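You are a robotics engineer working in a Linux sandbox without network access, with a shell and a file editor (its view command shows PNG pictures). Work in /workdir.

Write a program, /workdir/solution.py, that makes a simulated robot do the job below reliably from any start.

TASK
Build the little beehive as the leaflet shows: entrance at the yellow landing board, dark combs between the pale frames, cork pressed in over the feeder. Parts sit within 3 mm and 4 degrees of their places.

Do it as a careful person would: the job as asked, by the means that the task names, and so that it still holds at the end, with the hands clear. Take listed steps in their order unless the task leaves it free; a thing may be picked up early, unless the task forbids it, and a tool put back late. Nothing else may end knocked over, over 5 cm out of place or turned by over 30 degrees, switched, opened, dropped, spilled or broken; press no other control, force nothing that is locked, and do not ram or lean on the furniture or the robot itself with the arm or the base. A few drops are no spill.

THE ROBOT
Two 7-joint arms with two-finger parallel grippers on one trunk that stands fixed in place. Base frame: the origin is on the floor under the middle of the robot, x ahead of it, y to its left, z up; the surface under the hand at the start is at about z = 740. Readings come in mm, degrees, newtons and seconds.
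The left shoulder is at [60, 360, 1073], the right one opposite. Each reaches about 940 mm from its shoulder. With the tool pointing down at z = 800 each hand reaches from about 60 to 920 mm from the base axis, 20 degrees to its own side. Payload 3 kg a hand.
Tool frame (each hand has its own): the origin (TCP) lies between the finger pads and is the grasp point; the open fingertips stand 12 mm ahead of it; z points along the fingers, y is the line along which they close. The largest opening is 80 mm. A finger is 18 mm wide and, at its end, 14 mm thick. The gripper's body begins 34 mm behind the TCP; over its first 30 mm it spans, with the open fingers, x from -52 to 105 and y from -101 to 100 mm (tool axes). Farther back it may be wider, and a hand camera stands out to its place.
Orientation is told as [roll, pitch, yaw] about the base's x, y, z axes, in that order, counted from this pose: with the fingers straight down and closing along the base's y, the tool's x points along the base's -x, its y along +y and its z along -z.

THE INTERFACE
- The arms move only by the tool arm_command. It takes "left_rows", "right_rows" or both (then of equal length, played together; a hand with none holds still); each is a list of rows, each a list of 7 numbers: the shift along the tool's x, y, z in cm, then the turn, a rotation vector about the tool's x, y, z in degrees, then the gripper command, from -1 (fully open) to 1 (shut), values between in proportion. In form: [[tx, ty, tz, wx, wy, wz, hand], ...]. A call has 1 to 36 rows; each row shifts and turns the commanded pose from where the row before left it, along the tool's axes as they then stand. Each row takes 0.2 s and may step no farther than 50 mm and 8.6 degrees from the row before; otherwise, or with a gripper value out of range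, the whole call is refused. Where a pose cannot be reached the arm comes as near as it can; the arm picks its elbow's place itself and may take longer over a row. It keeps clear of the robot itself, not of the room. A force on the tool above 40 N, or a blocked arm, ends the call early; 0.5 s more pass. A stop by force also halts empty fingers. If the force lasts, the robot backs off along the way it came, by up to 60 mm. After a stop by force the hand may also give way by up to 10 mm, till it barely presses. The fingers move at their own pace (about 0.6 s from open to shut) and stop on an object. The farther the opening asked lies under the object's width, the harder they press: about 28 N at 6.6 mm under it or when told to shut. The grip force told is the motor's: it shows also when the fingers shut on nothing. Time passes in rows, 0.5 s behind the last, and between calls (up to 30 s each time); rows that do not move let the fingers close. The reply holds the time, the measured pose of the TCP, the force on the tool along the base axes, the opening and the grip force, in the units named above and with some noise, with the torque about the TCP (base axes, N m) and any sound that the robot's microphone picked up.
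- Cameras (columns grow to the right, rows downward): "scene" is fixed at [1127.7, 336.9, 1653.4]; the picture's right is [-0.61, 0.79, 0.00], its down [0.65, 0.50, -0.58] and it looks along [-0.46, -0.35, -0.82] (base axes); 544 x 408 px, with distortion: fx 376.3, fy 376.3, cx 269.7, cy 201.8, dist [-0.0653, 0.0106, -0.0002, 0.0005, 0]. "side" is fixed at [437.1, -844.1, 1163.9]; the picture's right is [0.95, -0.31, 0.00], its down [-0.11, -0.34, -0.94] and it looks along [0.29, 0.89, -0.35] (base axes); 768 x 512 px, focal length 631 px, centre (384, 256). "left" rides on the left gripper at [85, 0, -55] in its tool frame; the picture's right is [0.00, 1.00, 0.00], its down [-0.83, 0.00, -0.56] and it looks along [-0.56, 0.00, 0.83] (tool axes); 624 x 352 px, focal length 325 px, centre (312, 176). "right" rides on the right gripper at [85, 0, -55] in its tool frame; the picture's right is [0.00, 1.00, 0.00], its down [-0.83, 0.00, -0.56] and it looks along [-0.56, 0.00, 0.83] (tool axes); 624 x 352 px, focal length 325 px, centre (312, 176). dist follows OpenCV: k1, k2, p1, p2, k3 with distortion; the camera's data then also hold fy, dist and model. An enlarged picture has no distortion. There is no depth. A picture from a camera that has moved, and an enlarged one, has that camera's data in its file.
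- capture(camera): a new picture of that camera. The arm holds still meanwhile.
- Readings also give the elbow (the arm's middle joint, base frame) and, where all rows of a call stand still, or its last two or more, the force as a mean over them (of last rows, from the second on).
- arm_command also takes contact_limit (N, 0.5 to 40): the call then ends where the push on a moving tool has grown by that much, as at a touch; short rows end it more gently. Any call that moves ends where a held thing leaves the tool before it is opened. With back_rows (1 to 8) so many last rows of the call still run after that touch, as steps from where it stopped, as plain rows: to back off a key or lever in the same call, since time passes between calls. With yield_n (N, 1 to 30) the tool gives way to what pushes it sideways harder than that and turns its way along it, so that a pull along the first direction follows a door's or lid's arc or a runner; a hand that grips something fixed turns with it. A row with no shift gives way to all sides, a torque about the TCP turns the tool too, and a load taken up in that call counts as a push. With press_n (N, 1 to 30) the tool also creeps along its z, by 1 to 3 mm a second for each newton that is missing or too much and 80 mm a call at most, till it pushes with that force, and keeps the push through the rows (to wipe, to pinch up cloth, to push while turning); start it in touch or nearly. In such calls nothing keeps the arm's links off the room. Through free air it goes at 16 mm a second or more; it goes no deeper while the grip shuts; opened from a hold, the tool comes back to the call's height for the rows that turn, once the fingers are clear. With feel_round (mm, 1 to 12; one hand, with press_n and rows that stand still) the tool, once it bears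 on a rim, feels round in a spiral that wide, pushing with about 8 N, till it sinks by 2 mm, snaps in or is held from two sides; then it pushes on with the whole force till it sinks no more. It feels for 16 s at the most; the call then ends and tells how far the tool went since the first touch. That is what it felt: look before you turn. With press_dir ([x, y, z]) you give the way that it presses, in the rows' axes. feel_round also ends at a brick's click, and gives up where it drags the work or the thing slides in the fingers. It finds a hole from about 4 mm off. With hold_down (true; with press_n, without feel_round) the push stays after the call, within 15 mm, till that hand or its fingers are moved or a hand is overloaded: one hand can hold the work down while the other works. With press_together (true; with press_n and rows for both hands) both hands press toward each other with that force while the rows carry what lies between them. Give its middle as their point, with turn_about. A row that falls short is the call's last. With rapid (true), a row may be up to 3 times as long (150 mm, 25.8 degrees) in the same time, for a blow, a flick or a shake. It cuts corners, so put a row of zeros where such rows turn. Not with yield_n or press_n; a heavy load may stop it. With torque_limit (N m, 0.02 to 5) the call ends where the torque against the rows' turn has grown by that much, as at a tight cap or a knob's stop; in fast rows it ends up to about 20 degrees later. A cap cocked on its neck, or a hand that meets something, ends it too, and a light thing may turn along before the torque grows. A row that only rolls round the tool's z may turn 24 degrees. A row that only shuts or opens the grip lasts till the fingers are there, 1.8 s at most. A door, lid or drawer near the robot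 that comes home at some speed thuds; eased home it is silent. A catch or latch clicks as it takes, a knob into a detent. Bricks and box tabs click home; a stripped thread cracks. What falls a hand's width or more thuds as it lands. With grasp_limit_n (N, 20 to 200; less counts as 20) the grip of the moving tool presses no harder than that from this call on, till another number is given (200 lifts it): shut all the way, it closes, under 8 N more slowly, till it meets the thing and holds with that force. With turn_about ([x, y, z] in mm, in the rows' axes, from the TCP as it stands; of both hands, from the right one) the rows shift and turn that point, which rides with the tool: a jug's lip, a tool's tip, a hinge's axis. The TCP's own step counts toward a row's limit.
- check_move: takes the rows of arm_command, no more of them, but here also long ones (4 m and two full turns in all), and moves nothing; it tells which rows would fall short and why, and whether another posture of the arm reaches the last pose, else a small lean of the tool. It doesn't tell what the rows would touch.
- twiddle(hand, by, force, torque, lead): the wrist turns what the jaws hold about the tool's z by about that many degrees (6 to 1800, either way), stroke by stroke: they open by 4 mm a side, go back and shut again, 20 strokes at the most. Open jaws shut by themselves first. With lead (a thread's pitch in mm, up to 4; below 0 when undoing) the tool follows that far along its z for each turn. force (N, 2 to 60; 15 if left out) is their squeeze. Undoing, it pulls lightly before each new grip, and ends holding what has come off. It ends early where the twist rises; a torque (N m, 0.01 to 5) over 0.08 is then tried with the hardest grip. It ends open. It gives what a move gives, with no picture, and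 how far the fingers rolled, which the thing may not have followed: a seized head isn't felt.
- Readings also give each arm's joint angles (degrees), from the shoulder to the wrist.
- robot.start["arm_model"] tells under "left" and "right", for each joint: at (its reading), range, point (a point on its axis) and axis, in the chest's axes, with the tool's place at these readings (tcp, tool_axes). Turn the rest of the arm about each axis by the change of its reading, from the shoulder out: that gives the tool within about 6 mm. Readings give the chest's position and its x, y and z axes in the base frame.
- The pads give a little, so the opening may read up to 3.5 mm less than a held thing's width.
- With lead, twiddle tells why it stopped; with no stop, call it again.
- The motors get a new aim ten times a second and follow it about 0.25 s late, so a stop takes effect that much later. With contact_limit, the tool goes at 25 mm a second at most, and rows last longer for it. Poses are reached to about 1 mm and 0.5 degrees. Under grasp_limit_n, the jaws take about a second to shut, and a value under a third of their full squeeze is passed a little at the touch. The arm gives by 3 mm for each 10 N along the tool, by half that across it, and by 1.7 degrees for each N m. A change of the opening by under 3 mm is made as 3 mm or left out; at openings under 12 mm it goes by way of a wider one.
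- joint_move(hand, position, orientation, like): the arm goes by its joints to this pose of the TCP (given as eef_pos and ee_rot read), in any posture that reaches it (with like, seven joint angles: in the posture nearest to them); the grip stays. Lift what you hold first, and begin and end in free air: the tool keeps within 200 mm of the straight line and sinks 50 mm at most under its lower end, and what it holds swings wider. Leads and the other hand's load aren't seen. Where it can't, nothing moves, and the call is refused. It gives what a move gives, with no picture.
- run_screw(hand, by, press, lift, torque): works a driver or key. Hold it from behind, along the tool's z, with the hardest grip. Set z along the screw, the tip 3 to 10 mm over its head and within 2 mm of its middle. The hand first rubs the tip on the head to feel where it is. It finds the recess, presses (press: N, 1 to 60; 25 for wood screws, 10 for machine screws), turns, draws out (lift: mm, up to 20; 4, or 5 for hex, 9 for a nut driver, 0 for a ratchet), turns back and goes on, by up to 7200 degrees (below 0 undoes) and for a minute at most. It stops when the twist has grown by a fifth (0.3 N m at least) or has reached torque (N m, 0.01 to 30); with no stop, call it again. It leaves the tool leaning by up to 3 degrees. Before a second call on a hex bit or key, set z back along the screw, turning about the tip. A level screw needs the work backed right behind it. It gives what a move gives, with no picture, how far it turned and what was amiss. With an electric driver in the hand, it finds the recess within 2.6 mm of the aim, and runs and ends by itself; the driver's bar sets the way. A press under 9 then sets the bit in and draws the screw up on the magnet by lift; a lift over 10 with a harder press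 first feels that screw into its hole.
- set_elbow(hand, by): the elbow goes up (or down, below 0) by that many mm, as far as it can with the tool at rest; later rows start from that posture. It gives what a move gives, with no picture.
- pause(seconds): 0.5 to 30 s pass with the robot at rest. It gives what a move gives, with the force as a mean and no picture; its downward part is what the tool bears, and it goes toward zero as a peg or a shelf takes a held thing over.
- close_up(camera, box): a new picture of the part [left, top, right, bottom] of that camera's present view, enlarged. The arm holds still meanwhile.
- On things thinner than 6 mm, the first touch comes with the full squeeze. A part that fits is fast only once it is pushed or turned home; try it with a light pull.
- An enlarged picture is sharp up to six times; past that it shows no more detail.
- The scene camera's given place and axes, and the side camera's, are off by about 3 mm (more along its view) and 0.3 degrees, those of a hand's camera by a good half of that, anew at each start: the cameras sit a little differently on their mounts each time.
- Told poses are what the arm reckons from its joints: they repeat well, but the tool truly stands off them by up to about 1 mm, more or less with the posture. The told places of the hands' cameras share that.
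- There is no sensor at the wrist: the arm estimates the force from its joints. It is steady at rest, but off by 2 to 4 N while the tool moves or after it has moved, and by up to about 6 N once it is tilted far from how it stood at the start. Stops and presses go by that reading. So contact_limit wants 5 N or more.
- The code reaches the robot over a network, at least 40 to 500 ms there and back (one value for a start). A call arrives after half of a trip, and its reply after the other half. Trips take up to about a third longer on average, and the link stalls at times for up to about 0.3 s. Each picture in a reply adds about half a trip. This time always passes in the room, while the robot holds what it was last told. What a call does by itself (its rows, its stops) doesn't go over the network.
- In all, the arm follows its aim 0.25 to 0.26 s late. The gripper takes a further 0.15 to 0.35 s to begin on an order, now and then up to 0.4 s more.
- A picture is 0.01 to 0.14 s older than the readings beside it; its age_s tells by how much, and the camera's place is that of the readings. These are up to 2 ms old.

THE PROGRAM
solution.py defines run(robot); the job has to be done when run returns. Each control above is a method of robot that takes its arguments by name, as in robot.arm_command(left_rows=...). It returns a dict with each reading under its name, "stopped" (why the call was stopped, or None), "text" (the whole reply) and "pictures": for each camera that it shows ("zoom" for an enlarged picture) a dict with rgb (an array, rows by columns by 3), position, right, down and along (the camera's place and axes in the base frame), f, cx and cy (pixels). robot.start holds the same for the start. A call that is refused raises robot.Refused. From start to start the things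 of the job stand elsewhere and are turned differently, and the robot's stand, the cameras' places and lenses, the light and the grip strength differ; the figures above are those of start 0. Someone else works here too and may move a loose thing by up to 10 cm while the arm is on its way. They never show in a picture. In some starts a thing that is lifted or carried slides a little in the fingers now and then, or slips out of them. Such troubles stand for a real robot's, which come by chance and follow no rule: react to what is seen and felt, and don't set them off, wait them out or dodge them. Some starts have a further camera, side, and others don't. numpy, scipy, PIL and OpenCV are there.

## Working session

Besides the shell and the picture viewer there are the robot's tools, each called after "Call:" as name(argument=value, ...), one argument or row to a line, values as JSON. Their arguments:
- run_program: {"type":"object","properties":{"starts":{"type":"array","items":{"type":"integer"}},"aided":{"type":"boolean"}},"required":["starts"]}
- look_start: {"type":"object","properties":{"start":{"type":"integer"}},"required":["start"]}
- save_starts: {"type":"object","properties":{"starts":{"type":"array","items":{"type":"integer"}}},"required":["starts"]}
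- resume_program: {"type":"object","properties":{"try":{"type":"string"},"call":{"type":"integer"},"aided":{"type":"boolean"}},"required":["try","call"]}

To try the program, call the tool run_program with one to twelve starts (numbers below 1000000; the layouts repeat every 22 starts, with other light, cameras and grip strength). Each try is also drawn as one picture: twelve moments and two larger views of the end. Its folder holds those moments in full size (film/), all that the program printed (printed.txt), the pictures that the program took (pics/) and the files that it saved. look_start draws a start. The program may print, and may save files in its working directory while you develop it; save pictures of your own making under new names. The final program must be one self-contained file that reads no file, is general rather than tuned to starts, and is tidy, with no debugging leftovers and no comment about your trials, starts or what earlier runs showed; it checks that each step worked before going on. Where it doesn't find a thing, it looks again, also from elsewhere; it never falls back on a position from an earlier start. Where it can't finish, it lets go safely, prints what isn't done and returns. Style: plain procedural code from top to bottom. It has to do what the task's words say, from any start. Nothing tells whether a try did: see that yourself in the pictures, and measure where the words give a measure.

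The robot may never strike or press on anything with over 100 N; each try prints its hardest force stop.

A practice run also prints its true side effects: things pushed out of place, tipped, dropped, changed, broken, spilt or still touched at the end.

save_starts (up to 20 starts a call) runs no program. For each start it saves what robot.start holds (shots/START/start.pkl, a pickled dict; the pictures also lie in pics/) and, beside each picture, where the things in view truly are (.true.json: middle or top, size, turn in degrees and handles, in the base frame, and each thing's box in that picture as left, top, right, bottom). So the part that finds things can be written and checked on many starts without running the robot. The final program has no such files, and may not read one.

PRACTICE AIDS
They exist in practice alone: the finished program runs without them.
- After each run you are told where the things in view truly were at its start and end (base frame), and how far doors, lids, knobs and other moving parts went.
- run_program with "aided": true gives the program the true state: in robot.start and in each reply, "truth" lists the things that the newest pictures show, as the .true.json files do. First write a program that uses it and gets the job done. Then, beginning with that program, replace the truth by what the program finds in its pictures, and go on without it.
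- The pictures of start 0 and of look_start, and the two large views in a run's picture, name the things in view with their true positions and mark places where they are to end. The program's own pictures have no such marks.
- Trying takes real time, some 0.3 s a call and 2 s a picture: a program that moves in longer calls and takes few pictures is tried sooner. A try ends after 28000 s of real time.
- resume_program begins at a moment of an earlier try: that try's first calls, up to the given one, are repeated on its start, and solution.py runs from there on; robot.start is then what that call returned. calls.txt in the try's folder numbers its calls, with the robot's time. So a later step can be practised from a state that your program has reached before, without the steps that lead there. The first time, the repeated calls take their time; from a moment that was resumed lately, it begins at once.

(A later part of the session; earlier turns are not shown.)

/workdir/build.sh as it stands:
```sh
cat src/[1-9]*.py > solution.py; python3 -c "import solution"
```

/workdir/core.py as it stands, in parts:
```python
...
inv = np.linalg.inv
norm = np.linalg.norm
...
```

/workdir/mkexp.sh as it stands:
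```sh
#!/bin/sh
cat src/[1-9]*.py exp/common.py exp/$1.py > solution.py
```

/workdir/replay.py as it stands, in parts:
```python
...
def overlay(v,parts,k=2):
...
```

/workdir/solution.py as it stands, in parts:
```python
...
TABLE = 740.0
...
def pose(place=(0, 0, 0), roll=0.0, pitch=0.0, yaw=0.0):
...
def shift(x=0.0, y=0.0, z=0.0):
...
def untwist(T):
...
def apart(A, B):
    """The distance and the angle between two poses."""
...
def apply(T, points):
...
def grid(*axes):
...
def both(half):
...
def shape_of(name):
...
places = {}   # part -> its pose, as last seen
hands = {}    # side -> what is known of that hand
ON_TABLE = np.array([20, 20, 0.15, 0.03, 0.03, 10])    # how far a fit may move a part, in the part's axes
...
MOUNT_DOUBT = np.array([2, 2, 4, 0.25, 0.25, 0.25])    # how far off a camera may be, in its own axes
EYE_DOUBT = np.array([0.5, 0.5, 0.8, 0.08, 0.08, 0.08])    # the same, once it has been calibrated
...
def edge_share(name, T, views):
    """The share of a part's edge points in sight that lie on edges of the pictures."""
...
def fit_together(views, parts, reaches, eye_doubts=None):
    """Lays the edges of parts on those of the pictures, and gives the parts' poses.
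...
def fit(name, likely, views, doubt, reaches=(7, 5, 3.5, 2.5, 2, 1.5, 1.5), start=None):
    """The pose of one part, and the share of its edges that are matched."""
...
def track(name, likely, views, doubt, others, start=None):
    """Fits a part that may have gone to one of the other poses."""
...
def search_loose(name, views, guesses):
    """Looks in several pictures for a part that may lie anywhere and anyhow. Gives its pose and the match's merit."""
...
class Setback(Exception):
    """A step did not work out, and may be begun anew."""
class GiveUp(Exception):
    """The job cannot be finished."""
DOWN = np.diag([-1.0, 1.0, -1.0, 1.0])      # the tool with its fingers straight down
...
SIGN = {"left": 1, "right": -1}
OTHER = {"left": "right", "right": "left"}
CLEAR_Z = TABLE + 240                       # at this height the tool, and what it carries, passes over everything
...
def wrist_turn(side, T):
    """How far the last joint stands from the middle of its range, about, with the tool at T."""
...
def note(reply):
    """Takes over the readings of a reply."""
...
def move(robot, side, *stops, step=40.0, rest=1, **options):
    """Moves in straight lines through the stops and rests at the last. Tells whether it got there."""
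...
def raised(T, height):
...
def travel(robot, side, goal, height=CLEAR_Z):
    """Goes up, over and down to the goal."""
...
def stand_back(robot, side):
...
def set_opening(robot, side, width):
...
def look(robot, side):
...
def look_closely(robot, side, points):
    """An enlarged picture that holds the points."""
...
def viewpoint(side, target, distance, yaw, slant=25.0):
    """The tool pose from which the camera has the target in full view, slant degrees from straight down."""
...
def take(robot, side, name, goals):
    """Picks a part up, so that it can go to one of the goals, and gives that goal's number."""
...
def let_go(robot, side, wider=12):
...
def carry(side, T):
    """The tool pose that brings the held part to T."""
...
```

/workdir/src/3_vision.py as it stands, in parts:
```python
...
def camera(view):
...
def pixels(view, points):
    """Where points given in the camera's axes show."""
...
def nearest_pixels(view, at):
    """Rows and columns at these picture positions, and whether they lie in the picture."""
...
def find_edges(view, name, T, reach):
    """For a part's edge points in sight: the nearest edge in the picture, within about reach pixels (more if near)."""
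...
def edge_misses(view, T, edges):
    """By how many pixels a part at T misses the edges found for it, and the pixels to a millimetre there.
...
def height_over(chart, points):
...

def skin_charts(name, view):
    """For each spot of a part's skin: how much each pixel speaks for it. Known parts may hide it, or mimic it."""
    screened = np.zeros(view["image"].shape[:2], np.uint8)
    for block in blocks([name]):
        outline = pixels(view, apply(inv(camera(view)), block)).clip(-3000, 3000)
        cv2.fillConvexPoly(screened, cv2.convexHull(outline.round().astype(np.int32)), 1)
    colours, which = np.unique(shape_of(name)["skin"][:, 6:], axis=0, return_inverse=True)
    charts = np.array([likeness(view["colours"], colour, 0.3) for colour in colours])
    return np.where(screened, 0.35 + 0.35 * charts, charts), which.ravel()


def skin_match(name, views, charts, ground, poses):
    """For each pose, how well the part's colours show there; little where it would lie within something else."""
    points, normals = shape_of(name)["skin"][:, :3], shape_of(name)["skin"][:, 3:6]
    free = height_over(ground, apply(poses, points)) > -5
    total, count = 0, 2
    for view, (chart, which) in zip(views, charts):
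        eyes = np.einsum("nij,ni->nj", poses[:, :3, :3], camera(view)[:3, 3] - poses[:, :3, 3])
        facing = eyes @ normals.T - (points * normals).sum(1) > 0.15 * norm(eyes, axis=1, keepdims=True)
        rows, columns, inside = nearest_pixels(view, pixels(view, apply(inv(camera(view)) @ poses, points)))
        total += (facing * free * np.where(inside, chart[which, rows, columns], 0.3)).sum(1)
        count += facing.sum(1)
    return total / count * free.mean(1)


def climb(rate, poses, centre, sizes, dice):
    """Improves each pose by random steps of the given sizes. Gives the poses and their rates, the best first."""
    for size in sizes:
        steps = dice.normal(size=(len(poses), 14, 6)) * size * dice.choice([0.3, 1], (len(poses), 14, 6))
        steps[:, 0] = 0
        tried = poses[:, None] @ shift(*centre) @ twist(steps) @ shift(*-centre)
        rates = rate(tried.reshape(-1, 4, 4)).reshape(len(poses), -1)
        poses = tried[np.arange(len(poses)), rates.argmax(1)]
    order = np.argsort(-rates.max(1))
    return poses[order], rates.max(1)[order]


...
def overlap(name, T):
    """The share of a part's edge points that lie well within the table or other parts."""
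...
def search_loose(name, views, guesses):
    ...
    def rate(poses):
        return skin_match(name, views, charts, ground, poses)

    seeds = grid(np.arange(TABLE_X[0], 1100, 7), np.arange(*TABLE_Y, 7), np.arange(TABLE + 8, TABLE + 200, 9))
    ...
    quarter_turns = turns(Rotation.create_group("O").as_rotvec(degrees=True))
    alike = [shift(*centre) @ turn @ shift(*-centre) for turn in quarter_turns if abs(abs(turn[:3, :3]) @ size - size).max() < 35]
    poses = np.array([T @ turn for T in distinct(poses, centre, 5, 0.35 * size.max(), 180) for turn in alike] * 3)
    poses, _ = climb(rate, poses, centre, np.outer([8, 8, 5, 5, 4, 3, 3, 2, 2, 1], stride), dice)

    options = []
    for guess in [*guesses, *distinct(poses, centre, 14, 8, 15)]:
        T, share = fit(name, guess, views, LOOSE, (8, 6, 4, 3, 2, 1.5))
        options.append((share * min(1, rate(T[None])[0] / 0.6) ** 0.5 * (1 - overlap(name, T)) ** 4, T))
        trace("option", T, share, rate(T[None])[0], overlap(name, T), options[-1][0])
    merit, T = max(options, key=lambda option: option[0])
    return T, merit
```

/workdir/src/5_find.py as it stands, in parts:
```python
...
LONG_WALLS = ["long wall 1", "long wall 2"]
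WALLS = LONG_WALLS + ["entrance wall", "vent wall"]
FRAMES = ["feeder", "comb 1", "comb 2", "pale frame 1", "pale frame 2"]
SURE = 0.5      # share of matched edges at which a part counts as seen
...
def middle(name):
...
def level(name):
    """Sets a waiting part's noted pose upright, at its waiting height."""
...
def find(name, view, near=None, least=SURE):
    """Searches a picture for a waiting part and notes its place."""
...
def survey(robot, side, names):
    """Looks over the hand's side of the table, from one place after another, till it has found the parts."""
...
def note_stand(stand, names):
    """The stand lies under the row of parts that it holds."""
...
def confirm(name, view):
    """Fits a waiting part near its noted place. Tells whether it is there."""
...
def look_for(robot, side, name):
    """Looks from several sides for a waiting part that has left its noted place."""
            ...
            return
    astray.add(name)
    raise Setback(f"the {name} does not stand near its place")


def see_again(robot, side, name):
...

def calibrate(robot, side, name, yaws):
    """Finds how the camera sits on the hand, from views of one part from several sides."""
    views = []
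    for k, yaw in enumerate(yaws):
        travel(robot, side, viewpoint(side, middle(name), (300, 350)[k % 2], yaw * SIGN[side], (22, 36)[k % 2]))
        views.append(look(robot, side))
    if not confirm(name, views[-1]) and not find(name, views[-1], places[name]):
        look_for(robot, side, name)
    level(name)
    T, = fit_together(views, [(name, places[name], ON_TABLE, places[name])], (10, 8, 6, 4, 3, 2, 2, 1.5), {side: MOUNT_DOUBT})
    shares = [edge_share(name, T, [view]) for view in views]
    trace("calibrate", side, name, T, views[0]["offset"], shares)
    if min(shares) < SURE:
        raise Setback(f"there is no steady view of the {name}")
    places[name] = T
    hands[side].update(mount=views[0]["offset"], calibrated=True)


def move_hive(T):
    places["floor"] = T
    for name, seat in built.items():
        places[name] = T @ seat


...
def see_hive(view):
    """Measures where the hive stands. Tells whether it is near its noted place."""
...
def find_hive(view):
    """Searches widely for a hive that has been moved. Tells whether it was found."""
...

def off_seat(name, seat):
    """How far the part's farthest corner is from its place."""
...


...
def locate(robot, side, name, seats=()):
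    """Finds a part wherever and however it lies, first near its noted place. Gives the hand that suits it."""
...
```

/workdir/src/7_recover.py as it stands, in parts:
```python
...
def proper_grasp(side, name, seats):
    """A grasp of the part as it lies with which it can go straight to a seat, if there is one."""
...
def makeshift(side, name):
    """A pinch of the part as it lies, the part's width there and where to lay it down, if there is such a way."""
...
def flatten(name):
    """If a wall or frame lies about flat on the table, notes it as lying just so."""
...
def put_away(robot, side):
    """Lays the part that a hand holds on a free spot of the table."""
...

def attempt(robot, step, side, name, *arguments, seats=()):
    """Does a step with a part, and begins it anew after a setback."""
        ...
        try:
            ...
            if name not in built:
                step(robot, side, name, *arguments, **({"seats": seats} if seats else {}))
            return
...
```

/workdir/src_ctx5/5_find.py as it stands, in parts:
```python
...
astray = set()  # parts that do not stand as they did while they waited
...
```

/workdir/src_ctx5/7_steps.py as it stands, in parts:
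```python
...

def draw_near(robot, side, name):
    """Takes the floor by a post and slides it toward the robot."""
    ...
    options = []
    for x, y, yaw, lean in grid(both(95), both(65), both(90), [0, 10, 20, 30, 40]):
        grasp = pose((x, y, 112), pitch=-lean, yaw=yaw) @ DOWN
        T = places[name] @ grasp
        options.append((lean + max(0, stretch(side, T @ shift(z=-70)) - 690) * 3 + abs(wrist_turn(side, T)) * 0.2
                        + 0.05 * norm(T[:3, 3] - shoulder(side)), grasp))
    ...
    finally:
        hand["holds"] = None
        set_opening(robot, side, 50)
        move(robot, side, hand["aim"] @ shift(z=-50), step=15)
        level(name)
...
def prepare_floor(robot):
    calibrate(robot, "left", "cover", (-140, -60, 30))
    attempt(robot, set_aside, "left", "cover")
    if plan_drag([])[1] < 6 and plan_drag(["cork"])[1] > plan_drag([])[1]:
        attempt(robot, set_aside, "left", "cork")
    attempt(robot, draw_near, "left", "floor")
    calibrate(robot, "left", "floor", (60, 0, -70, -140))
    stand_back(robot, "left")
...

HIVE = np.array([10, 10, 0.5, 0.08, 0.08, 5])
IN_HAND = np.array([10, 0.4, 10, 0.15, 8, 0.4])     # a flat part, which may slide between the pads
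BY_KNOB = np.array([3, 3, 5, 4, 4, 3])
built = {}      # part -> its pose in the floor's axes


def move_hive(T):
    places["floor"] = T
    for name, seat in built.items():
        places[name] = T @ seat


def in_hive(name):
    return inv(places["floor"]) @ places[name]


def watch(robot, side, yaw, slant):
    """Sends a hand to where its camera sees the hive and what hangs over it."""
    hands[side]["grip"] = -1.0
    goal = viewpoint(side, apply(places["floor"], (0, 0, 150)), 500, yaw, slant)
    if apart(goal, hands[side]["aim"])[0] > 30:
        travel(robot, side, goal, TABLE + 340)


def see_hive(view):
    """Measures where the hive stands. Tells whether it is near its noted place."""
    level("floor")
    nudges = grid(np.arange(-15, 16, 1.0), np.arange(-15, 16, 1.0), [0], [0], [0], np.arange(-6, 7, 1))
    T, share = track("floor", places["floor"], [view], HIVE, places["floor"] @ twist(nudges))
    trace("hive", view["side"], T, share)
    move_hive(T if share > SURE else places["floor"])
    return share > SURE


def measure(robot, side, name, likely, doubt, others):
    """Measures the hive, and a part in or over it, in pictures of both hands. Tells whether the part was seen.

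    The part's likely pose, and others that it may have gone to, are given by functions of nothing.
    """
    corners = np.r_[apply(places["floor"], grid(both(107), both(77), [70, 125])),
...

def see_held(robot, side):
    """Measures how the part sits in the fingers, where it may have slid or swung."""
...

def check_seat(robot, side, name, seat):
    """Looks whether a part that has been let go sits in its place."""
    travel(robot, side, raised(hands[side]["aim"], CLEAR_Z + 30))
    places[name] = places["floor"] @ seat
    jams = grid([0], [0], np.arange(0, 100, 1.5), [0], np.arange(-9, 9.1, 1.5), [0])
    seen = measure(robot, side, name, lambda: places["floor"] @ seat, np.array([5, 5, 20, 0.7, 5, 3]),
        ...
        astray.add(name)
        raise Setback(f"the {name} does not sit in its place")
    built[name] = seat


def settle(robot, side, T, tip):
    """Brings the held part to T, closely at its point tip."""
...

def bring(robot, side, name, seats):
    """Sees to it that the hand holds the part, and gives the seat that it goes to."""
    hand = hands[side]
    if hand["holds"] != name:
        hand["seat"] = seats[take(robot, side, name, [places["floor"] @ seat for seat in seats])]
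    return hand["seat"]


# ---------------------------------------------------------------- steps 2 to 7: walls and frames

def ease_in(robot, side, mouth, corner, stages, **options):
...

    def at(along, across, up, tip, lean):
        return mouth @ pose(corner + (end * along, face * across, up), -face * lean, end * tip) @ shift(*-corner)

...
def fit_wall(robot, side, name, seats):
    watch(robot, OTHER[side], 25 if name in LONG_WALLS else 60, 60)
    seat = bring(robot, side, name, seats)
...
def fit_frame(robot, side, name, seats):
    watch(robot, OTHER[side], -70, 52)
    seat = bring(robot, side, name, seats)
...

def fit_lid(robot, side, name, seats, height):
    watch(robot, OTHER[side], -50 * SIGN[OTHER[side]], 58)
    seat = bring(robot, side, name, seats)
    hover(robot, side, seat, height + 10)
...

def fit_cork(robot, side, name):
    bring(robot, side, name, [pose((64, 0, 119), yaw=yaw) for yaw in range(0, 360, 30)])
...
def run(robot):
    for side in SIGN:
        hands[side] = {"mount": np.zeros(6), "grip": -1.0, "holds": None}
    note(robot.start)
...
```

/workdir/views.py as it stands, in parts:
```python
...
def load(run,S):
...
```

```bash
cd /workdir && python3 - <<'EOF'
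p='src/5_find.py'; s=open(p).read()
a=s.index('def calibrate('); b=s.index('def move_hive(')
s=s[:a]+'''def calibrate(robot, side, name, yaws):
    """Finds how the camera sits on the hand, from views of one part from several sides."""
    for _ in range(3):
        views = []
        for k, yaw in enumerate(yaws):
            travel(robot, side, viewpoint(side, middle(name), (300, 350)[k % 2], yaw * SIGN[side], (22, 36)[k % 2]))
            views.append(look(robot, side))
        if not confirm(name, views[-1]) and not find(name, views[-1], places[name]):
            survey(robot, side, [name])
            continue
        level(name)
        T, = fit_together(views, [(name, places[name], ON_TABLE, places[name])], (10, 8, 6, 4, 3, 2, 2, 1.5),
                          {side: MOUNT_DOUBT})
        shares = [edge_share(name, T, [view]) for view in views]
        trace("calibrate", side, name, T, views[0]["offset"], shares)
        if min(shares) > SURE:
            places[name] = T
            hands[side].update(mount=views[0]["offset"], calibrated=True)
            return
    raise GiveUp(f"there is no steady view of the {name}")


'''+s[b:]
open(p,'w').write(s)

p='src/7_recover.py'; s=open(p).read()
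s=s.replace("def attempt(robot, step, side, name, *arguments, seats=()):","def attempt(robot, step, side, name, seats=()):")
s=s.replace('''step(robot, side, name, *arguments, **({"seats": seats} if seats else {}))''','step(robot, side, name, seats)')
open(p,'w').write(s)

s=open('src/7_steps.py').read()
s=s.replace("def draw_near(robot, side, name):","def draw_near(robot, side, name, seats=()):")
s=s.replace('''    for x, y, yaw, lean in grid(both(95), both(65), both(90), [0, 10, 20, 30, 40]):
        grasp = pose((x, y, 112), pitch=-lean, yaw=yaw) @ DOWN''','''    for x, y, yaw, tilt in grid(both(95), both(65), both(90), [0, 10, 20, 30, 40]):
        grasp = pose((x, y, 112), pitch=-tilt, yaw=yaw) @ DOWN''')
s=s.replace("options.append((lean + max(0, stretch","options.append((tilt + max(0, stretch")
s=s.replace('''        hand["holds"] = None
        set_opening(robot, side, 50)''','''        hand["holds"] = None
        astray.discard(name)
        set_opening(robot, side, 50)''')
s=s.replace('''    calibrate(robot, "left", "cover", (-140, -60, 30))
    attempt(robot, set_aside, "left", "cover")
''','''    calibrate(robot, "left", "cover", (-140, -60, 30))
    travel(robot, "left", viewpoint("left", middle("cork"), 270, -30))
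    if not confirm("cork", look(robot, "left")):
        stand_back(robot, OTHER[locate(robot, "left", "cork")])
    attempt(robot, set_aside, "left", "cover")
''')
a=s.index('HIVE = np.array'); b=s.index('def see_held(')
s=s[:a]+'''IN_HAND = np.array([10, 0.4, 10, 0.15, 8, 0.4])     # a flat part, which may slide between the pads
BY_KNOB = np.array([3, 3, 5, 4, 4, 3])


def watch(robot, side, yaw, slant):
    """Sends the other hand to where its camera sees the hive and what this hand holds over it."""
    hands[OTHER[side]]["grip"] = -1.0
    goal = viewpoint(OTHER[side], apply(places["floor"], (0, 0, 150)), 500, yaw * SIGN[side], slant)
    if apart(goal, hands[OTHER[side]]["aim"])[0] > 30:
        travel(robot, OTHER[side], goal, TABLE + 340)


def measure(robot, side, name, likely, doubt, others):
    """Measures the hive, and a part in or over it, in pictures of both hands. Tells whether the part was seen.

    likely() gives the part's likeliest pose and others() those that it may have gone to, once the hive is measured.
    """
    corners = np.r_[apply(places["floor"], grid(both(107), both(77), [70, 125])),
                    apply(places[name], grid(*shape_of(name)["bounds"].T))]
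    views = [look(robot, side), look_closely(robot, OTHER[side], corners)]
    eye_doubts = {side: EYE_DOUBT, OTHER[side]: 2 * EYE_DOUBT}
    if not see_hive(views[1]):
        found = find_hive(look(robot, OTHER[side]))
        raise Setback("the hive has moved" if found else "the hive is not to be seen")
    level("floor")
    floor = places["floor"]
    move_hive(*fit_together(views, [("floor", floor, HIVE, floor)], (5, 4, 3, 2), eye_doubts))
    T, share = track(name, likely(), views, doubt, others(), places[name])
    if share > 0.4:
        hive, T = fit_together(views, [("floor", floor, HIVE, places["floor"]), (name, likely(), doubt, T)],
                               (3, 2, 1.5), eye_doubts)
        move_hive(hive)
        places[name] = T
    trace("measure", name, untwist(inv(likely()) @ T), share, "each", [edge_share(n, U, [v]) for n, U in ((name, T), ("floor", places["floor"])) for v in views], places["floor"])
    return share > 0.4


'''+s[b:]
a=s.index('def off_seat('); b=s.index('def check_seat(')
s=s[:a]+s[b:]
s=s.replace('''    travel(robot, side, raised(hands[side]["aim"], CLEAR_Z + 30))
    places[name] = places["floor"] @ seat
''','''    astray.add(name)
    travel(robot, side, raised(hands[side]["aim"], CLEAR_Z + 30))
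    places[name] = places["floor"] @ seat
''')
s=s.replace('''        astray.add(name)
        raise Setback(f"the {name} does not sit in its place")
    built[name] = seat
''','''        raise Setback(f"the {name} does not sit in its place")
    astray.discard(name)
    built[name] = seat
''')
a=s.index('def bring('); b=s.index('# ---------------------------------------------------------------- steps 2 to 7')
s=s[:a]+'''def bring(robot, side, name, seats):
    """Sees to it that the hand holds the part, and gives the seat that suits the wrist best."""
    if not hands[side]["holds"]:
        take(robot, side, name, [places["floor"] @ seat for seat in seats])
    return min(seats, key=lambda seat: abs(wrist_turn(side, carry(side, places["floor"] @ seat))))


'''+s[b:]
s=s.replace('''    def at(along, across, up, tip, lean):
        return mouth @ pose(corner + (end * along, face * across, up), -face * lean, end * tip) @ shift(*-corner)''','''    def at(along, across, up, tip, tilt):
        return mouth @ pose(corner + (end * along, face * across, up), -face * tilt, end * tip) @ shift(*-corner)''')
s=s.replace("watch(robot, OTHER[side], 25 if name in LONG_WALLS else 60, 60)","watch(robot, side, 25 if name in LONG_WALLS else 60, 60)")
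s=s.replace("watch(robot, OTHER[side], -70, 52)","watch(robot, side, 70, 52)")
s=s.replace('''def fit_lid(robot, side, name, seats, height):
    watch(robot, OTHER[side], -50 * SIGN[OTHER[side]], 58)
''','''def fit_lid(robot, side, name, seats):
    height = {"cover": 6, "roof": 18}[name]     # how far the lid goes down into or over the hive
    watch(robot, side, 50, 58)
''')
a=s.index('def fit_cork(')
s=s[:a]+'''def press_home(robot, side, T):
    """Presses with shut fingers at T, harder and harder. Tells whether something snapped in."""
    move(robot, side, shift(z=6) @ T, step=10)
    for depth in range(6, 34, 3):
        went = move(robot, side, shift(z=-depth) @ T, step=1, rest=3)
        snapped = "snap" in hands[side]["heard"]
        if snapped or not went:
            break
    move(robot, side, shift(z=30) @ T, step=10)
    return snapped


def fit_cork(robot, side, name, seats):
    hand, yaw = hands[side], -45 * SIGN[side]
    watch(robot, side, 50, 58)
    seat = bring(robot, side, name, seats)
    travel(robot, side, pose(apply(places["floor"] @ seat, (0, 0, 95)), yaw=yaw) @ DOWN)
    for up in (23, 8):
        see_held(robot, side)
        hole = apply(fit("cover", places["cover"], [look(robot, side)], HIVE)[0], (64, 0, 12))
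        move(robot, side, shift(*hole + (0, 0, up) - places[name][:3, 3]) @ hand["aim"], rest=2)
    settle(robot, side, shift(*hole + (0, 0, 2) - places[name][:3, 3]) @ places[name], np.zeros(3))
    move(robot, side, shift(z=-14) @ hand["aim"], step=1, contact_limit=8)
    trace("cork", places[name][:3, 3] - hole, hand["force"])
    if places[name][2, 3] > hole[2] - 5:
        raise Setback("the cork missed its hole")
    let_go(robot, side)
    astray.add(name)
    set_opening(robot, side, 0)
    on_top = pose(hole + (0, 0, 26.5), yaw=yaw) @ DOWN
    if not press_home(robot, side, on_top) and not press_home(robot, side, on_top):
        print("The cork has had the hardest push, but was not heard to snap in.")
    set_opening(robot, side, 60)
    travel(robot, side, viewpoint(side, hole, 200, yaw, 55))
    places[name], share = fit(name, places["floor"] @ seat, [look(robot, side)], np.array([3, 3, 5, 1, 1, 0.01]))
    trace("seat", name, off_seat(name, seat), share)
    if share < SURE or off_seat(name, seat) > 3:
        raise Setback("the cork does not sit in its hole")
    astray.discard(name)
    built[name] = seat


# ---------------------------------------------------------------- the whole job

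def steps():
    """The leaflet's steps from the second on: how, with which hand, which part, and its seats in the floor's axes."""
    walls = sorted(LONG_WALLS, key=lambda name: places[name][0, 3])
    grooves = sorted([pose((0, -66, 125)), pose((0, 66, 125), yaw=180)], key=lambda seat: (places["floor"] @ seat)[0, 3])
    return [*((fit_wall, "left", name, [seat]) for name, seat in zip(walls, grooves)),
            *((fit_wall, "left", name, [pose((x, 0, 125), yaw=yaw) for yaw in both(90)])
              for name, x in (("entrance wall", -96), ("vent wall", 96))),
            *((fit_frame, "right", name, [pose((x, 0, 116), yaw=yaw) for yaw in both(90)])
              for name, x in zip(FRAMES, (64, 0, -32, 32, -64))),
            (fit_lid, "left", "cover", [pose((0, 0, 119))]),
            (fit_cork, "left", "cork", [pose((64, 0, 120), yaw=yaw) for yaw in range(0, 360, 30)]),
            (fit_lid, "right", "roof", [pose((0, 0, 113), yaw=yaw) for yaw in (0, 180)])]


def build(robot):
    stand_back(robot, "left")
    survey(robot, "right", ["roof"] + FRAMES)
    stand_back(robot, "right")
    survey(robot, "left", ["cover", "floor"] + WALLS + ["cork"])
    note_stand("frame stand", FRAMES)
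    note_stand("wall stand", WALLS)
    prepare_floor(robot)
    for step in steps():
        attempt(robot, *step)


def run(robot):
    for side in SIGN:
        hands[side] = {"mount": np.zeros(6), "calibrated": False, "grip": -1.0, "holds": None, "failed": []}
    note(robot.start)
    for hand in hands.values():
        hand["aim"], hand["posture"] = hand["tool"], hand["joints"].tolist()
    try:
        build(robot)
    except (GiveUp, Setback, robot.Refused) as trouble:
        print(f"Stopped: {trouble}")
    for side in SIGN:
        try:
            put_away(robot, side)
            stand_back(robot, side)
        except (Setback, robot.Refused) as trouble:
            print(f"The {side} arm is not back: {trouble}")
    undone = [name for name in [*WALLS, *FRAMES, "cover", "cork", "roof"] if name not in built]
    print("Not fitted: " + ", ".join(undone) if undone else "The hive is built.")


'''
open('src/8_steps.py','w').write(s)
import os; os.remove('src/7_steps.py')
EOF
cat > src/9_dev.py <<'EOF'
CALLS = [0]
HOOK = [None]
INJECT = {}     # dev only: part -> number of carried rows after which the fingers are opened, to practise recovery
SNAPS = {}


def trace(tag, *args):
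    def show(a):
        if isinstance(a, np.ndarray) and a.shape == (4, 4):
            return str(np.r_[a[:3, 3], Rotation.from_matrix(a[:3, :3]).as_euler("xyz", degrees=True)].round(1))
        if isinstance(a, list) and a and isinstance(a[0], dict):
            return ""
        if isinstance(a, (np.ndarray, list)):
            return str(np.round(a, 2))
        return f"{a:.2f}" if isinstance(a, (float, np.floating)) else str(a)
    import warnings
    warnings.simplefilter("ignore")
    np.set_printoptions(suppress=True, linewidth=200)
    if tag == "follow":
        side, reply, n = args
        h = hands[side]
        sound = [l for l in reply["text"].split("\n") if any(k in l for k in ("sound", "heard", "thud", "click", "microphone"))]
        print(f"  #{CALLS[0]} t{reply['time']} {side[0]} n{n}", show(h["tool"] @ DOWN), "err", untwist(inv(h["aim"]) @ h["tool"]).round(1),
              "F", h["force"], "w", h["opening"], (reply["stopped"] or "")[:80], *sound)
    else:
        print(f"#{CALLS[0]}", tag, *map(show, args))
    if tag == "locate":
        import copy
        SNAPS[("locate", CALLS[0])] = (args[0], args[1], args[2], snapshot())
    if HOOK[0]:
        HOOK[0](tag, args)


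def snapshot():
    import copy
    return copy.deepcopy({"places": places, "hands": hands, "built": built, "astray": astray, "waited": waited})


_recover, _attempt = recover, attempt


def recover(robot, side, name, seats):
    print(f"#{CALLS[0]} RECOVER {name}")
    SNAPS[("recover", CALLS[0])] = (side, name, seats, snapshot())
    return _recover(robot, side, name, seats)


def attempt(robot, step, side, name, seats=()):
    print(f"#{CALLS[0]} STEP {name}")
    SNAPS[("step", CALLS[0])] = (side, name, seats, snapshot())
    return _attempt(robot, step, side, name, seats)


class Counted:
    def __init__(self, robot):
        self.robot, self.log = robot, []

    def raw(self, name, kw):
        try:
            r = getattr(self.robot, name)(**kw)
        except self.robot.Refused as e:
            self.log.append((name, {"refused": str(e), "pictures": {}}))
            CALLS[0] += 1
            raise
        CALLS[0] += 1
        self.log.append((name, {**r, "pictures": {k: {q: v for q, v in p.items() if q != "rgb"} for k, p in r.get("pictures", {}).items()}}))
        return r

    def __getattr__(self, name):
        if name in ("start", "Refused"):
            return getattr(self.robot, name)

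        def call(**kw):
            for side, hand in hands.items():
                rows = kw.get(side + "_rows")
                if name == "arm_command" and rows and hand["holds"] in INJECT:
                    left = INJECT[hand["holds"]]
                    INJECT[hand["holds"]] -= len(rows)
                    if left < len(rows):
                        del INJECT[hand["holds"]]
                        rows = (rows + [[0.0] * 7] * 4)[:min(left + 4, 36)]
                        rows = [r[:6] + [1.0 if k < left else 1 - (hand["opening"] + 24) / 40] for k, r in enumerate(rows)]
                        print(f"#{CALLS[0]} INJECT {hand['holds']}")
                        self.raw(name, {side + "_rows": rows})
                        return {**self.raw(name, {side + "_rows": [[0.0] * 6 + [1.0]]}), "stopped": "injected"}
            return self.raw(name, kw)
        return call


_run = run


def run(robot):
    import pickle
    counted = Counted(robot)
    try:
        _run(counted)
    except Exception:
        import traceback
        print(traceback.format_exc())
    print(" " * 2400)
    if not getattr(robot, "__dict__", {}).get("replay"):
        pickle.dump(({k: v for k, v in robot.start.items() if k != "pictures"}, counted.log), open("replies.pkl", "wb"))
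        pickle.dump(SNAPS, open("snaps.pkl", "wb"))
EOF
cat > exp/drops.py <<'EOF'
_whole = _run


def _run(robot):
    dice = np.random.default_rng(int(robot.start["pictures"]["scene"]["rgb"].astype(int).sum()))
    for group in (WALLS, FRAMES, ["cover", "cork", "roof"]):
        INJECT[group[dice.integers(len(group))]] = int(dice.integers(9, 26))
    print("PLAN", INJECT)
    _whole(robot)
EOF
sed -i 's/hands\[side\] = {"mount": np.zeros(6), "grip": -1.0, "holds": None}/hands[side] = {"mount": np.zeros(6), "calibrated": True, "failed": [], "grip": -1.0, "holds": None}/' exp/common.py
sh mkexp.sh drops; python3 -c "import solution"; python3 -m pyflakes solution.py 2>&1 | head
```

```text
python3.13: No module named pyflakes
```

```bash
cd /workdir && cat > oldstate.py <<'EOF'
"""oldstate.py RUN: replays the run's own solution.py; pickles places/hands and the last views at the end."""
import sys,pickle,glob,cv2,numpy as np,importlib.util,io,contextlib
run=sys.argv[1]
spec=importlib.util.spec_from_file_location('S',f'runs/{run}/solution.py'); S=importlib.util.module_from_spec(spec); spec.loader.exec_module(S)
start,log=pickle.load(open(f'runs/{run}/replies.pkl','rb'))
pics=[f for f in sorted(glob.glob(f'runs/{run}/pics/*.png'),key=lambda f:int(f.split('/')[-1].split('_')[0])) if not f.split('/')[-1].startswith('000')]
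class End(BaseException): pass
class R:
    class Refused(Exception): pass
    def __init__(s): s.start=start; s.k=0; s.p=0; s.replay=True
    def __getattr__(s,name):
        def call(**kw):
            if s.k>=len(log): raise End()
            n,r=log[s.k]; s.k+=1
            if n!=name: print('DIVERGED',s.k,n,name,file=sys.stderr); raise End()
            for p in r['pictures'].values(): p['rgb']=cv2.imread(pics[s.p])[...,::-1]; s.p+=1
            return r
        return call
V=[]; vo=S.view_of
def view_of(p,side):
    v=vo(p,side); v['rgb']=p['rgb']; v['call']=S.CALLS[0]; V.append(v); del V[:-6]; return v
S.view_of=view_of
with contextlib.redirect_stdout(io.StringIO()):
    try: S.run(R())
    except End: pass
pickle.dump((S.places,S.hands,S.built,V),open(f'v/{run}.pkl','wb'))
print(run,[v['call'] for v in V],list(S.built))
EOF
(python3 oldstate.py 019_start60 & python3 oldstate.py 019_start53; python3 oldstate.py 019_start55; wait)
```

```text
019_start53 [92, 93, 95, 97, 105, 107] ['long wall 1']
019_start60 [276, 277, 279, 281, 289, 291] ['long wall 1', 'long wall 2', 'entrance wall', 'vent wall', 'feeder', 'comb 1', 'comb 2', 'pale frame 1']
019_start55 [237, 239, 241, 249, 251, 253] ['long wall 2', 'long wall 1', 'entrance wall', 'vent wall', 'feeder', 'comb 1']
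```

```bash
cd /workdir && sh build.sh && cat > tl.py <<'EOF'
import pickle,time,sys,cv2,numpy as np
import solution as S
from replay import overlay
ims=[]
for run,name,n in (('019_start60','pale frame 2',2),('019_start53','long wall 2',2),('019_start55','comb 2',3)):
    P,H,B,V=pickle.load(open(f'v/{run}.pkl','rb'))
    S.places.clear(); S.places.update(P); S.hands.clear(); S.hands.update(H); S.built.clear(); S.built.update(B)
    for h in S.hands.values(): h['failed']=[]; h['calibrated']=True
    V=V[-n:]
    t=time.time(); T,m=S.search_loose(name,V,[P[name]]); print(run,m,time.time()-t)
    ims.append(np.hstack([overlay(v,[(name,T)],1) for v in V[-2:]]))
    S.places[name]=T; S.flatten(name); S.trace('T',S.places[name])
    side='left' if S.middle(name)[1]>-60 else 'right'
    seats=[s for _,_,nm,s in S.steps() if nm==name][0]
    t=time.time(); print(S.proper_grasp(side,name,seats) is not None,time.time()-t)
    t=time.time(); print(S.makeshift(side,name) is not None,time.time()-t)
cv2.imwrite('v/out.png',np.vstack(ims))
EOF
python3 tl.py 2>&1 | cut -c1-200 | grep -v " 0\.[01][0-9]$"
```

```text
Traceback (most recent call last):
  File "/workdir/tl.py", line 3, in <module>
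    from replay import overlay
  File "/workdir/replay.py", line 4, in <module>
    run=sys.argv[1]; until=int(sys.argv[2]) if len(sys.argv)>2 else 10**6
        ~~~~~~~~^^^
IndexError: list index out of range
```

View /workdir/v/out.png

```text
The path /workdir/v/out.png does not exist. Please provide a valid path.
```

```bash
cd /workdir && cat > ov.py <<'EOF'
import cv2,numpy as np
def overlay(S,v,parts,k=2):
    im=cv2.resize(np.ascontiguousarray(v['rgb'][...,::-1]),None,fx=k,fy=k,interpolation=cv2.INTER_CUBIC)
    for name,T in parts:
        e=S.find_edges(v,name,T,2); miss,scale,_,_=S.edge_misses(v,T,e)
        at=S.pixels(v,S.apply(S.inv(S.camera(v))@T,e[0]))
        ok=(e[3]>.1)&(abs(miss)<np.hypot(.85,.45*scale))
        for p,o in zip(at,ok): cv2.circle(im,tuple(int(x) for x in np.round(((p+.5)*k-.5)*16)),14,(0,255,0) if o else (0,0,255),-1,cv2.LINE_AA,4)
    return im
EOF
sed -i 's/from replay import overlay/from ov import overlay/; s/overlay(v,/overlay(S,v,/' tl.py; python3 tl.py 2>&1 | cut -c1-200 | grep -v " 0\.[01][0-9]$"
```

```text
#0 option [ 721.2  154.9  832.3  -47.8  -63.1 -168.6] 0.33 0.82 0.00 0.33
#0 option [720.1 152.2 829.2  42.5  65.8   5.7] 0.40 0.72 0.00 0.40
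#0 option [732.5 158.2 794.3  75.1  69.   30.3] 0.36 0.68 0.03 0.31
#0 option [ 652.   211.4  798.2  130.7  -65.1 -167.4] 0.36 0.65 0.00 0.36
#0 option [ 654.8  217.5  802.1 -114.1   68.    19.3] 0.34 0.73 0.00 0.34
#0 option [702.4 181.  824.   19.3   2.9 -41.5] 0.39 0.70 0.05 0.32
#0 option [ 669.6  214.5  792.9   66.8  -66.5 -106.9] 0.38 0.56 0.09 0.25
#0 option [673.7 209.9 793.3 -75.6  57.9  71.5] 0.37 0.64 0.02 0.34
019_start60 0.4033412887828162 2.41133713722229
#0 T [720.1 152.2 829.2  42.5  65.8   5.7]
#0 proper inf -65.04
False 0.003056049346923828
#0 makeshift 38 60.05 [ -64.4    6.9   -5.   -90.    -0.  -157.5] 10 [513.  282.9 771.1 180.   15.   90. ]
True 0.7783646583557129
#0 option [700.1 111.1 846.8 164.8  65.7  49.7] 0.24 0.71 0.00 0.24
019_start53 0.2358974358974359 2.2855513095855713
#0 T [700.1 111.1 846.8 164.8  65.7  49.7]
#0 proper inf -157.69
False 0.0029754638671875
#0 makeshift 74 260
False 2.5327043533325195
#0 option [ 670.8 -196.3  831.9   45.9   34.8  -84.4] 0.27 0.68 0.00 0.27
#0 option [ 671.8 -196.5  830.4  -41.3  -34.7   96.2] 0.31 0.62 0.00 0.31
#0 option [ 665.3 -205.   818.1   60.8   48.6  -78.5] 0.29 0.66 0.00 0.29
#0 option [ 672.3 -203.4  821.6  -52.8  -44.5  112.2] 0.34 0.58 0.00 0.34
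#0 option [ 671.4 -204.   823.2   53.4   45.7  -66.4] 0.33 0.62 0.00 0.33
#0 option [ 671.3 -205.6  823.8  -46.2  -43.7   93.1] 0.27 0.40 0.00 0.22
#0 option [ 657.  -194.7  835.1   77.   -46.4  156.8] 0.30 0.45 0.00 0.26
#0 option [ 655.9 -196.2  828.3   20.1    2.2  166.2] 0.35 0.44 0.00 0.30
#0 option [ 654.9 -196.   830.4  -19.7   -1.9   -9. ] 0.40 0.51 0.00 0.37
#0 option [ 663.6 -196.5  835.3   58.5  -37.   157.4] 0.31 0.49 0.00 0.28
#0 option [ 664.1 -194.9  835.6  -83.1   42.1  -37.6] 0.36 0.43 0.00 0.30
#0 option [ 604.  -200.9  791.4   92.8   78.8  -91.5] 0.47 0.38 0.05 0.31
#0 option [ 602.9 -188.   796.  -100.6  -71.4   96.5] 0.37 0.42 0.01 0.29
019_start55 0.3725526838276502 3.0673091411590576
#0 T [ 654.9 -196.   830.4  -19.7   -1.9   -9. ]
#0 proper inf -38.39
False 0.005615234375
#0 makeshift 0 260
False 0.15487122535705566
```

View /workdir/v/out.png

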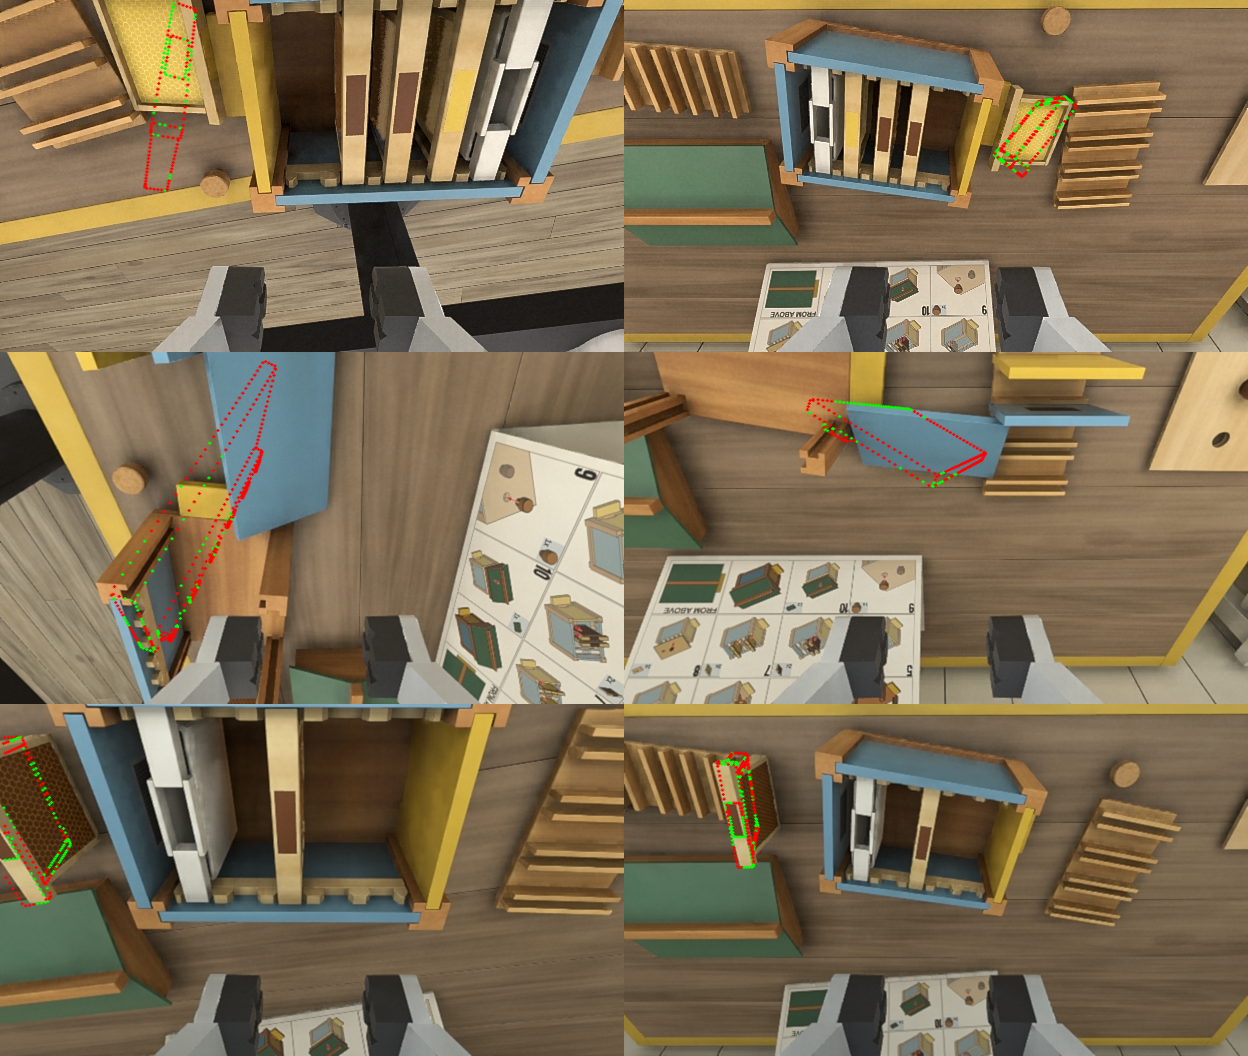

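```bash
cd /workdir && python3 - <<'EOF'
p='src/3_vision.py'; s=open(p).read()
a=s.index('def skin_match('); b=s.index('def climb(')
s=s[:a]+'''def skin_match(name, views, charts, ground, poses):
    """For each pose, how much of the part's colours shows there, and how much of its skin faces the cameras."""
    points, normals = shape_of(name)["skin"][:, :3], shape_of(name)["skin"][:, 3:6]
    free = height_over(ground, apply(poses, points)) > -5
    matched, facing = 0, 1e-6
    for view, (chart, which) in zip(views, charts):
        eyes = np.einsum("nij,ni->nj", poses[:, :3, :3], camera(view)[:3, 3] - poses[:, :3, 3])
        areas = np.maximum(0, eyes @ normals.T - (points * normals).sum(1)) / norm(eyes, axis=1, keepdims=True)
        rows, columns, inside = nearest_pixels(view, pixels(view, apply(inv(camera(view)) @ poses, points)))
        matched += (areas * free * np.where(inside, chart[which, rows, columns], NEUTRAL)).mean(1)
        facing += areas.mean(1)
    return matched * free.mean(1), facing


'''+s[b:]
s=s.replace("np.where(screened, 0.35 + 0.35 * charts, charts)","np.where(screened, NEUTRAL - 0.08 + 0.35 * charts, charts)")
s=s.replace('''def skin_charts(''','''NEUTRAL = 0.42      # a colour match that speaks neither for a part nor against it


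def skin_charts(''')
s=s.replace('''        return skin_match(name, views, charts, ground, poses)
''','''        matched, facing = skin_match(name, views, charts, ground, poses)
        return matched - NEUTRAL * facing
''')
s=s.replace('''        options.append((share * min(1, rate(T[None])[0] / 0.6) ** 0.5 * (1 - overlap(name, T)) ** 4, T))
        trace("option", T, share, rate(T[None])[0], overlap(name, T), options[-1][0])
''','''        colour = np.divide(*skin_match(name, views, charts, ground, T[None]))[0]
        options.append((share * min(1, colour / 0.6) ** 0.5 * (1 - overlap(name, T)) ** 4, T))
        trace("option", T, share, colour, rate(T[None])[0], overlap(name, T), options[-1][0])
''')
open(p,'w').write(s)
EOF
sh build.sh; python3 tl.py 2>&1 | cut -c1-200 | grep -v " 0\.[012][0-9]$"
```

```text
#0 option [671.2 226.2 772.4 -86.1 -24.1  73.1] 0.36 0.68 0.23 0.00 0.36
#0 option [ 672.9  220.4  785.6   76.4   34.  -110.3] 0.37 0.66 0.21 0.02 0.34
#0 option [755.3 202.5 779.6 -80.9  30.7 -97.4] 0.35 0.62 0.18 0.01 0.33
#0 option [756.1 212.5 773.5  85.7 -26.4  90.8] 0.37 0.65 0.19 0.00 0.37
#0 option [762.2 205.6 766.7  91.1 -20.1  80.9] 0.46 0.63 0.17 0.00 0.46
#0 option [ 706.9  162.1  751.7 -107.7   -4.7  172.3] 0.61 0.61 0.16 0.00 0.61
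#0 option [762.  212.3 766.3  86.2 -20.8  81.1] 0.50 0.64 0.19 0.03 0.44
#0 option [704.2 161.1 756.7 109.3  16.6  -3.6] 0.62 0.61 0.15 0.03 0.56
#0 option [ 704.8  161.6  755.1 -109.2  -16.5  176.3] 0.62 0.60 0.14 0.04 0.54
#0 option [709.8 165.5 740.2 109.3   7.4  -6.8] 0.62 0.59 0.14 0.16 0.31
#0 option [713.4 166.  746.4 128.7  13.7  -4.6] 0.45 0.59 0.13 0.07 0.33
#0 option [ 716.3  253.5  776.1   74.3   -3.4 -179.3] 0.39 0.62 0.16 0.00 0.39
#0 option [734.7 169.6 812.7  50.2  -0.7  84. ] 0.39 0.59 0.13 0.03 0.34
019_start60 0.6137254901960785 2.0982072353363037
#0 T [ 706.9  162.1  751.7 -107.7   -4.7  172.3]
#0 proper inf -246.31
False 0.0030164718627929688
#0 makeshift 0 260
False 0.1122441291809082
#0 option [710.3 162.6 798.8 -61.9  -4.8  85.5] 0.63 0.74 0.26 0.02 0.58
#0 option [716.5 179.8 808.7 -56.5  -4.5  85.5] 0.70 0.73 0.24 0.01 0.67
#0 option [ 802.8  161.2  749.7 -123.5    4.6  -94.5] 0.94 0.72 0.19 0.01 0.92
#0 option [ 804.1  177.4  750.9 -123.5    4.5  -94.5] 0.70 0.74 0.20 0.01 0.67
#0 option [728.7 178.5 798.4 -84.   31.8  -1.3] 0.32 0.63 0.16 0.00 0.32
#0 option [727.7 177.3 798.3 -82.8  30.8  -0.4] 0.35 0.60 0.14 0.00 0.35
#0 option [720.3  73.2 787.1 -97.1 -31.  179.6] 0.36 0.60 0.12 0.01 0.34
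#0 option [803.8 176.  750.1 123.6  -4.3  85.6] 0.31 0.61 0.12 0.01 0.30
#0 option [803.8 176.1 750.1 123.6  -4.2  85.6] 0.31 0.61 0.12 0.01 0.30
019_start53 0.9232031182645555 2.1970736980438232
#0 T [ 802.8  161.2  749.7 -123.5    4.6  -94.5]
#0 proper inf -174.22
False 0.0031752586364746094
#0 makeshift 0 260
False 0.15074944496154785
#0 option [ 654.5 -202.6  825.6  -19.8   -7.2    5. ] 0.40 0.53 0.07 0.05 0.31
#0 option [ 655.7 -200.5  828.8   17.1    0.   178. ] 0.41 0.53 0.06 0.00 0.39
#0 option [ 655.3 -199.6  832.4   25.8   -5.8 -171.2] 0.32 0.54 0.06 0.00 0.30
#0 option [ 603.2 -201.9  800.4   94.8   76.4  -81.7] 0.40 0.45 0.01 0.00 0.34
019_start55 0.38705437127410813 2.612041473388672
#0 T [ 655.7 -200.5  828.8   17.1    0.   178. ]
#0 proper inf -34.24
False 0.002969503402709961
#0 makeshift 5 173.53 [ 50.3   0.  -38.6 180.   52.5   0. ] 15.60 [ 572.6 -613.4  813.3 -127.5    0.   -76.3]
True 0.2591586112976074
```

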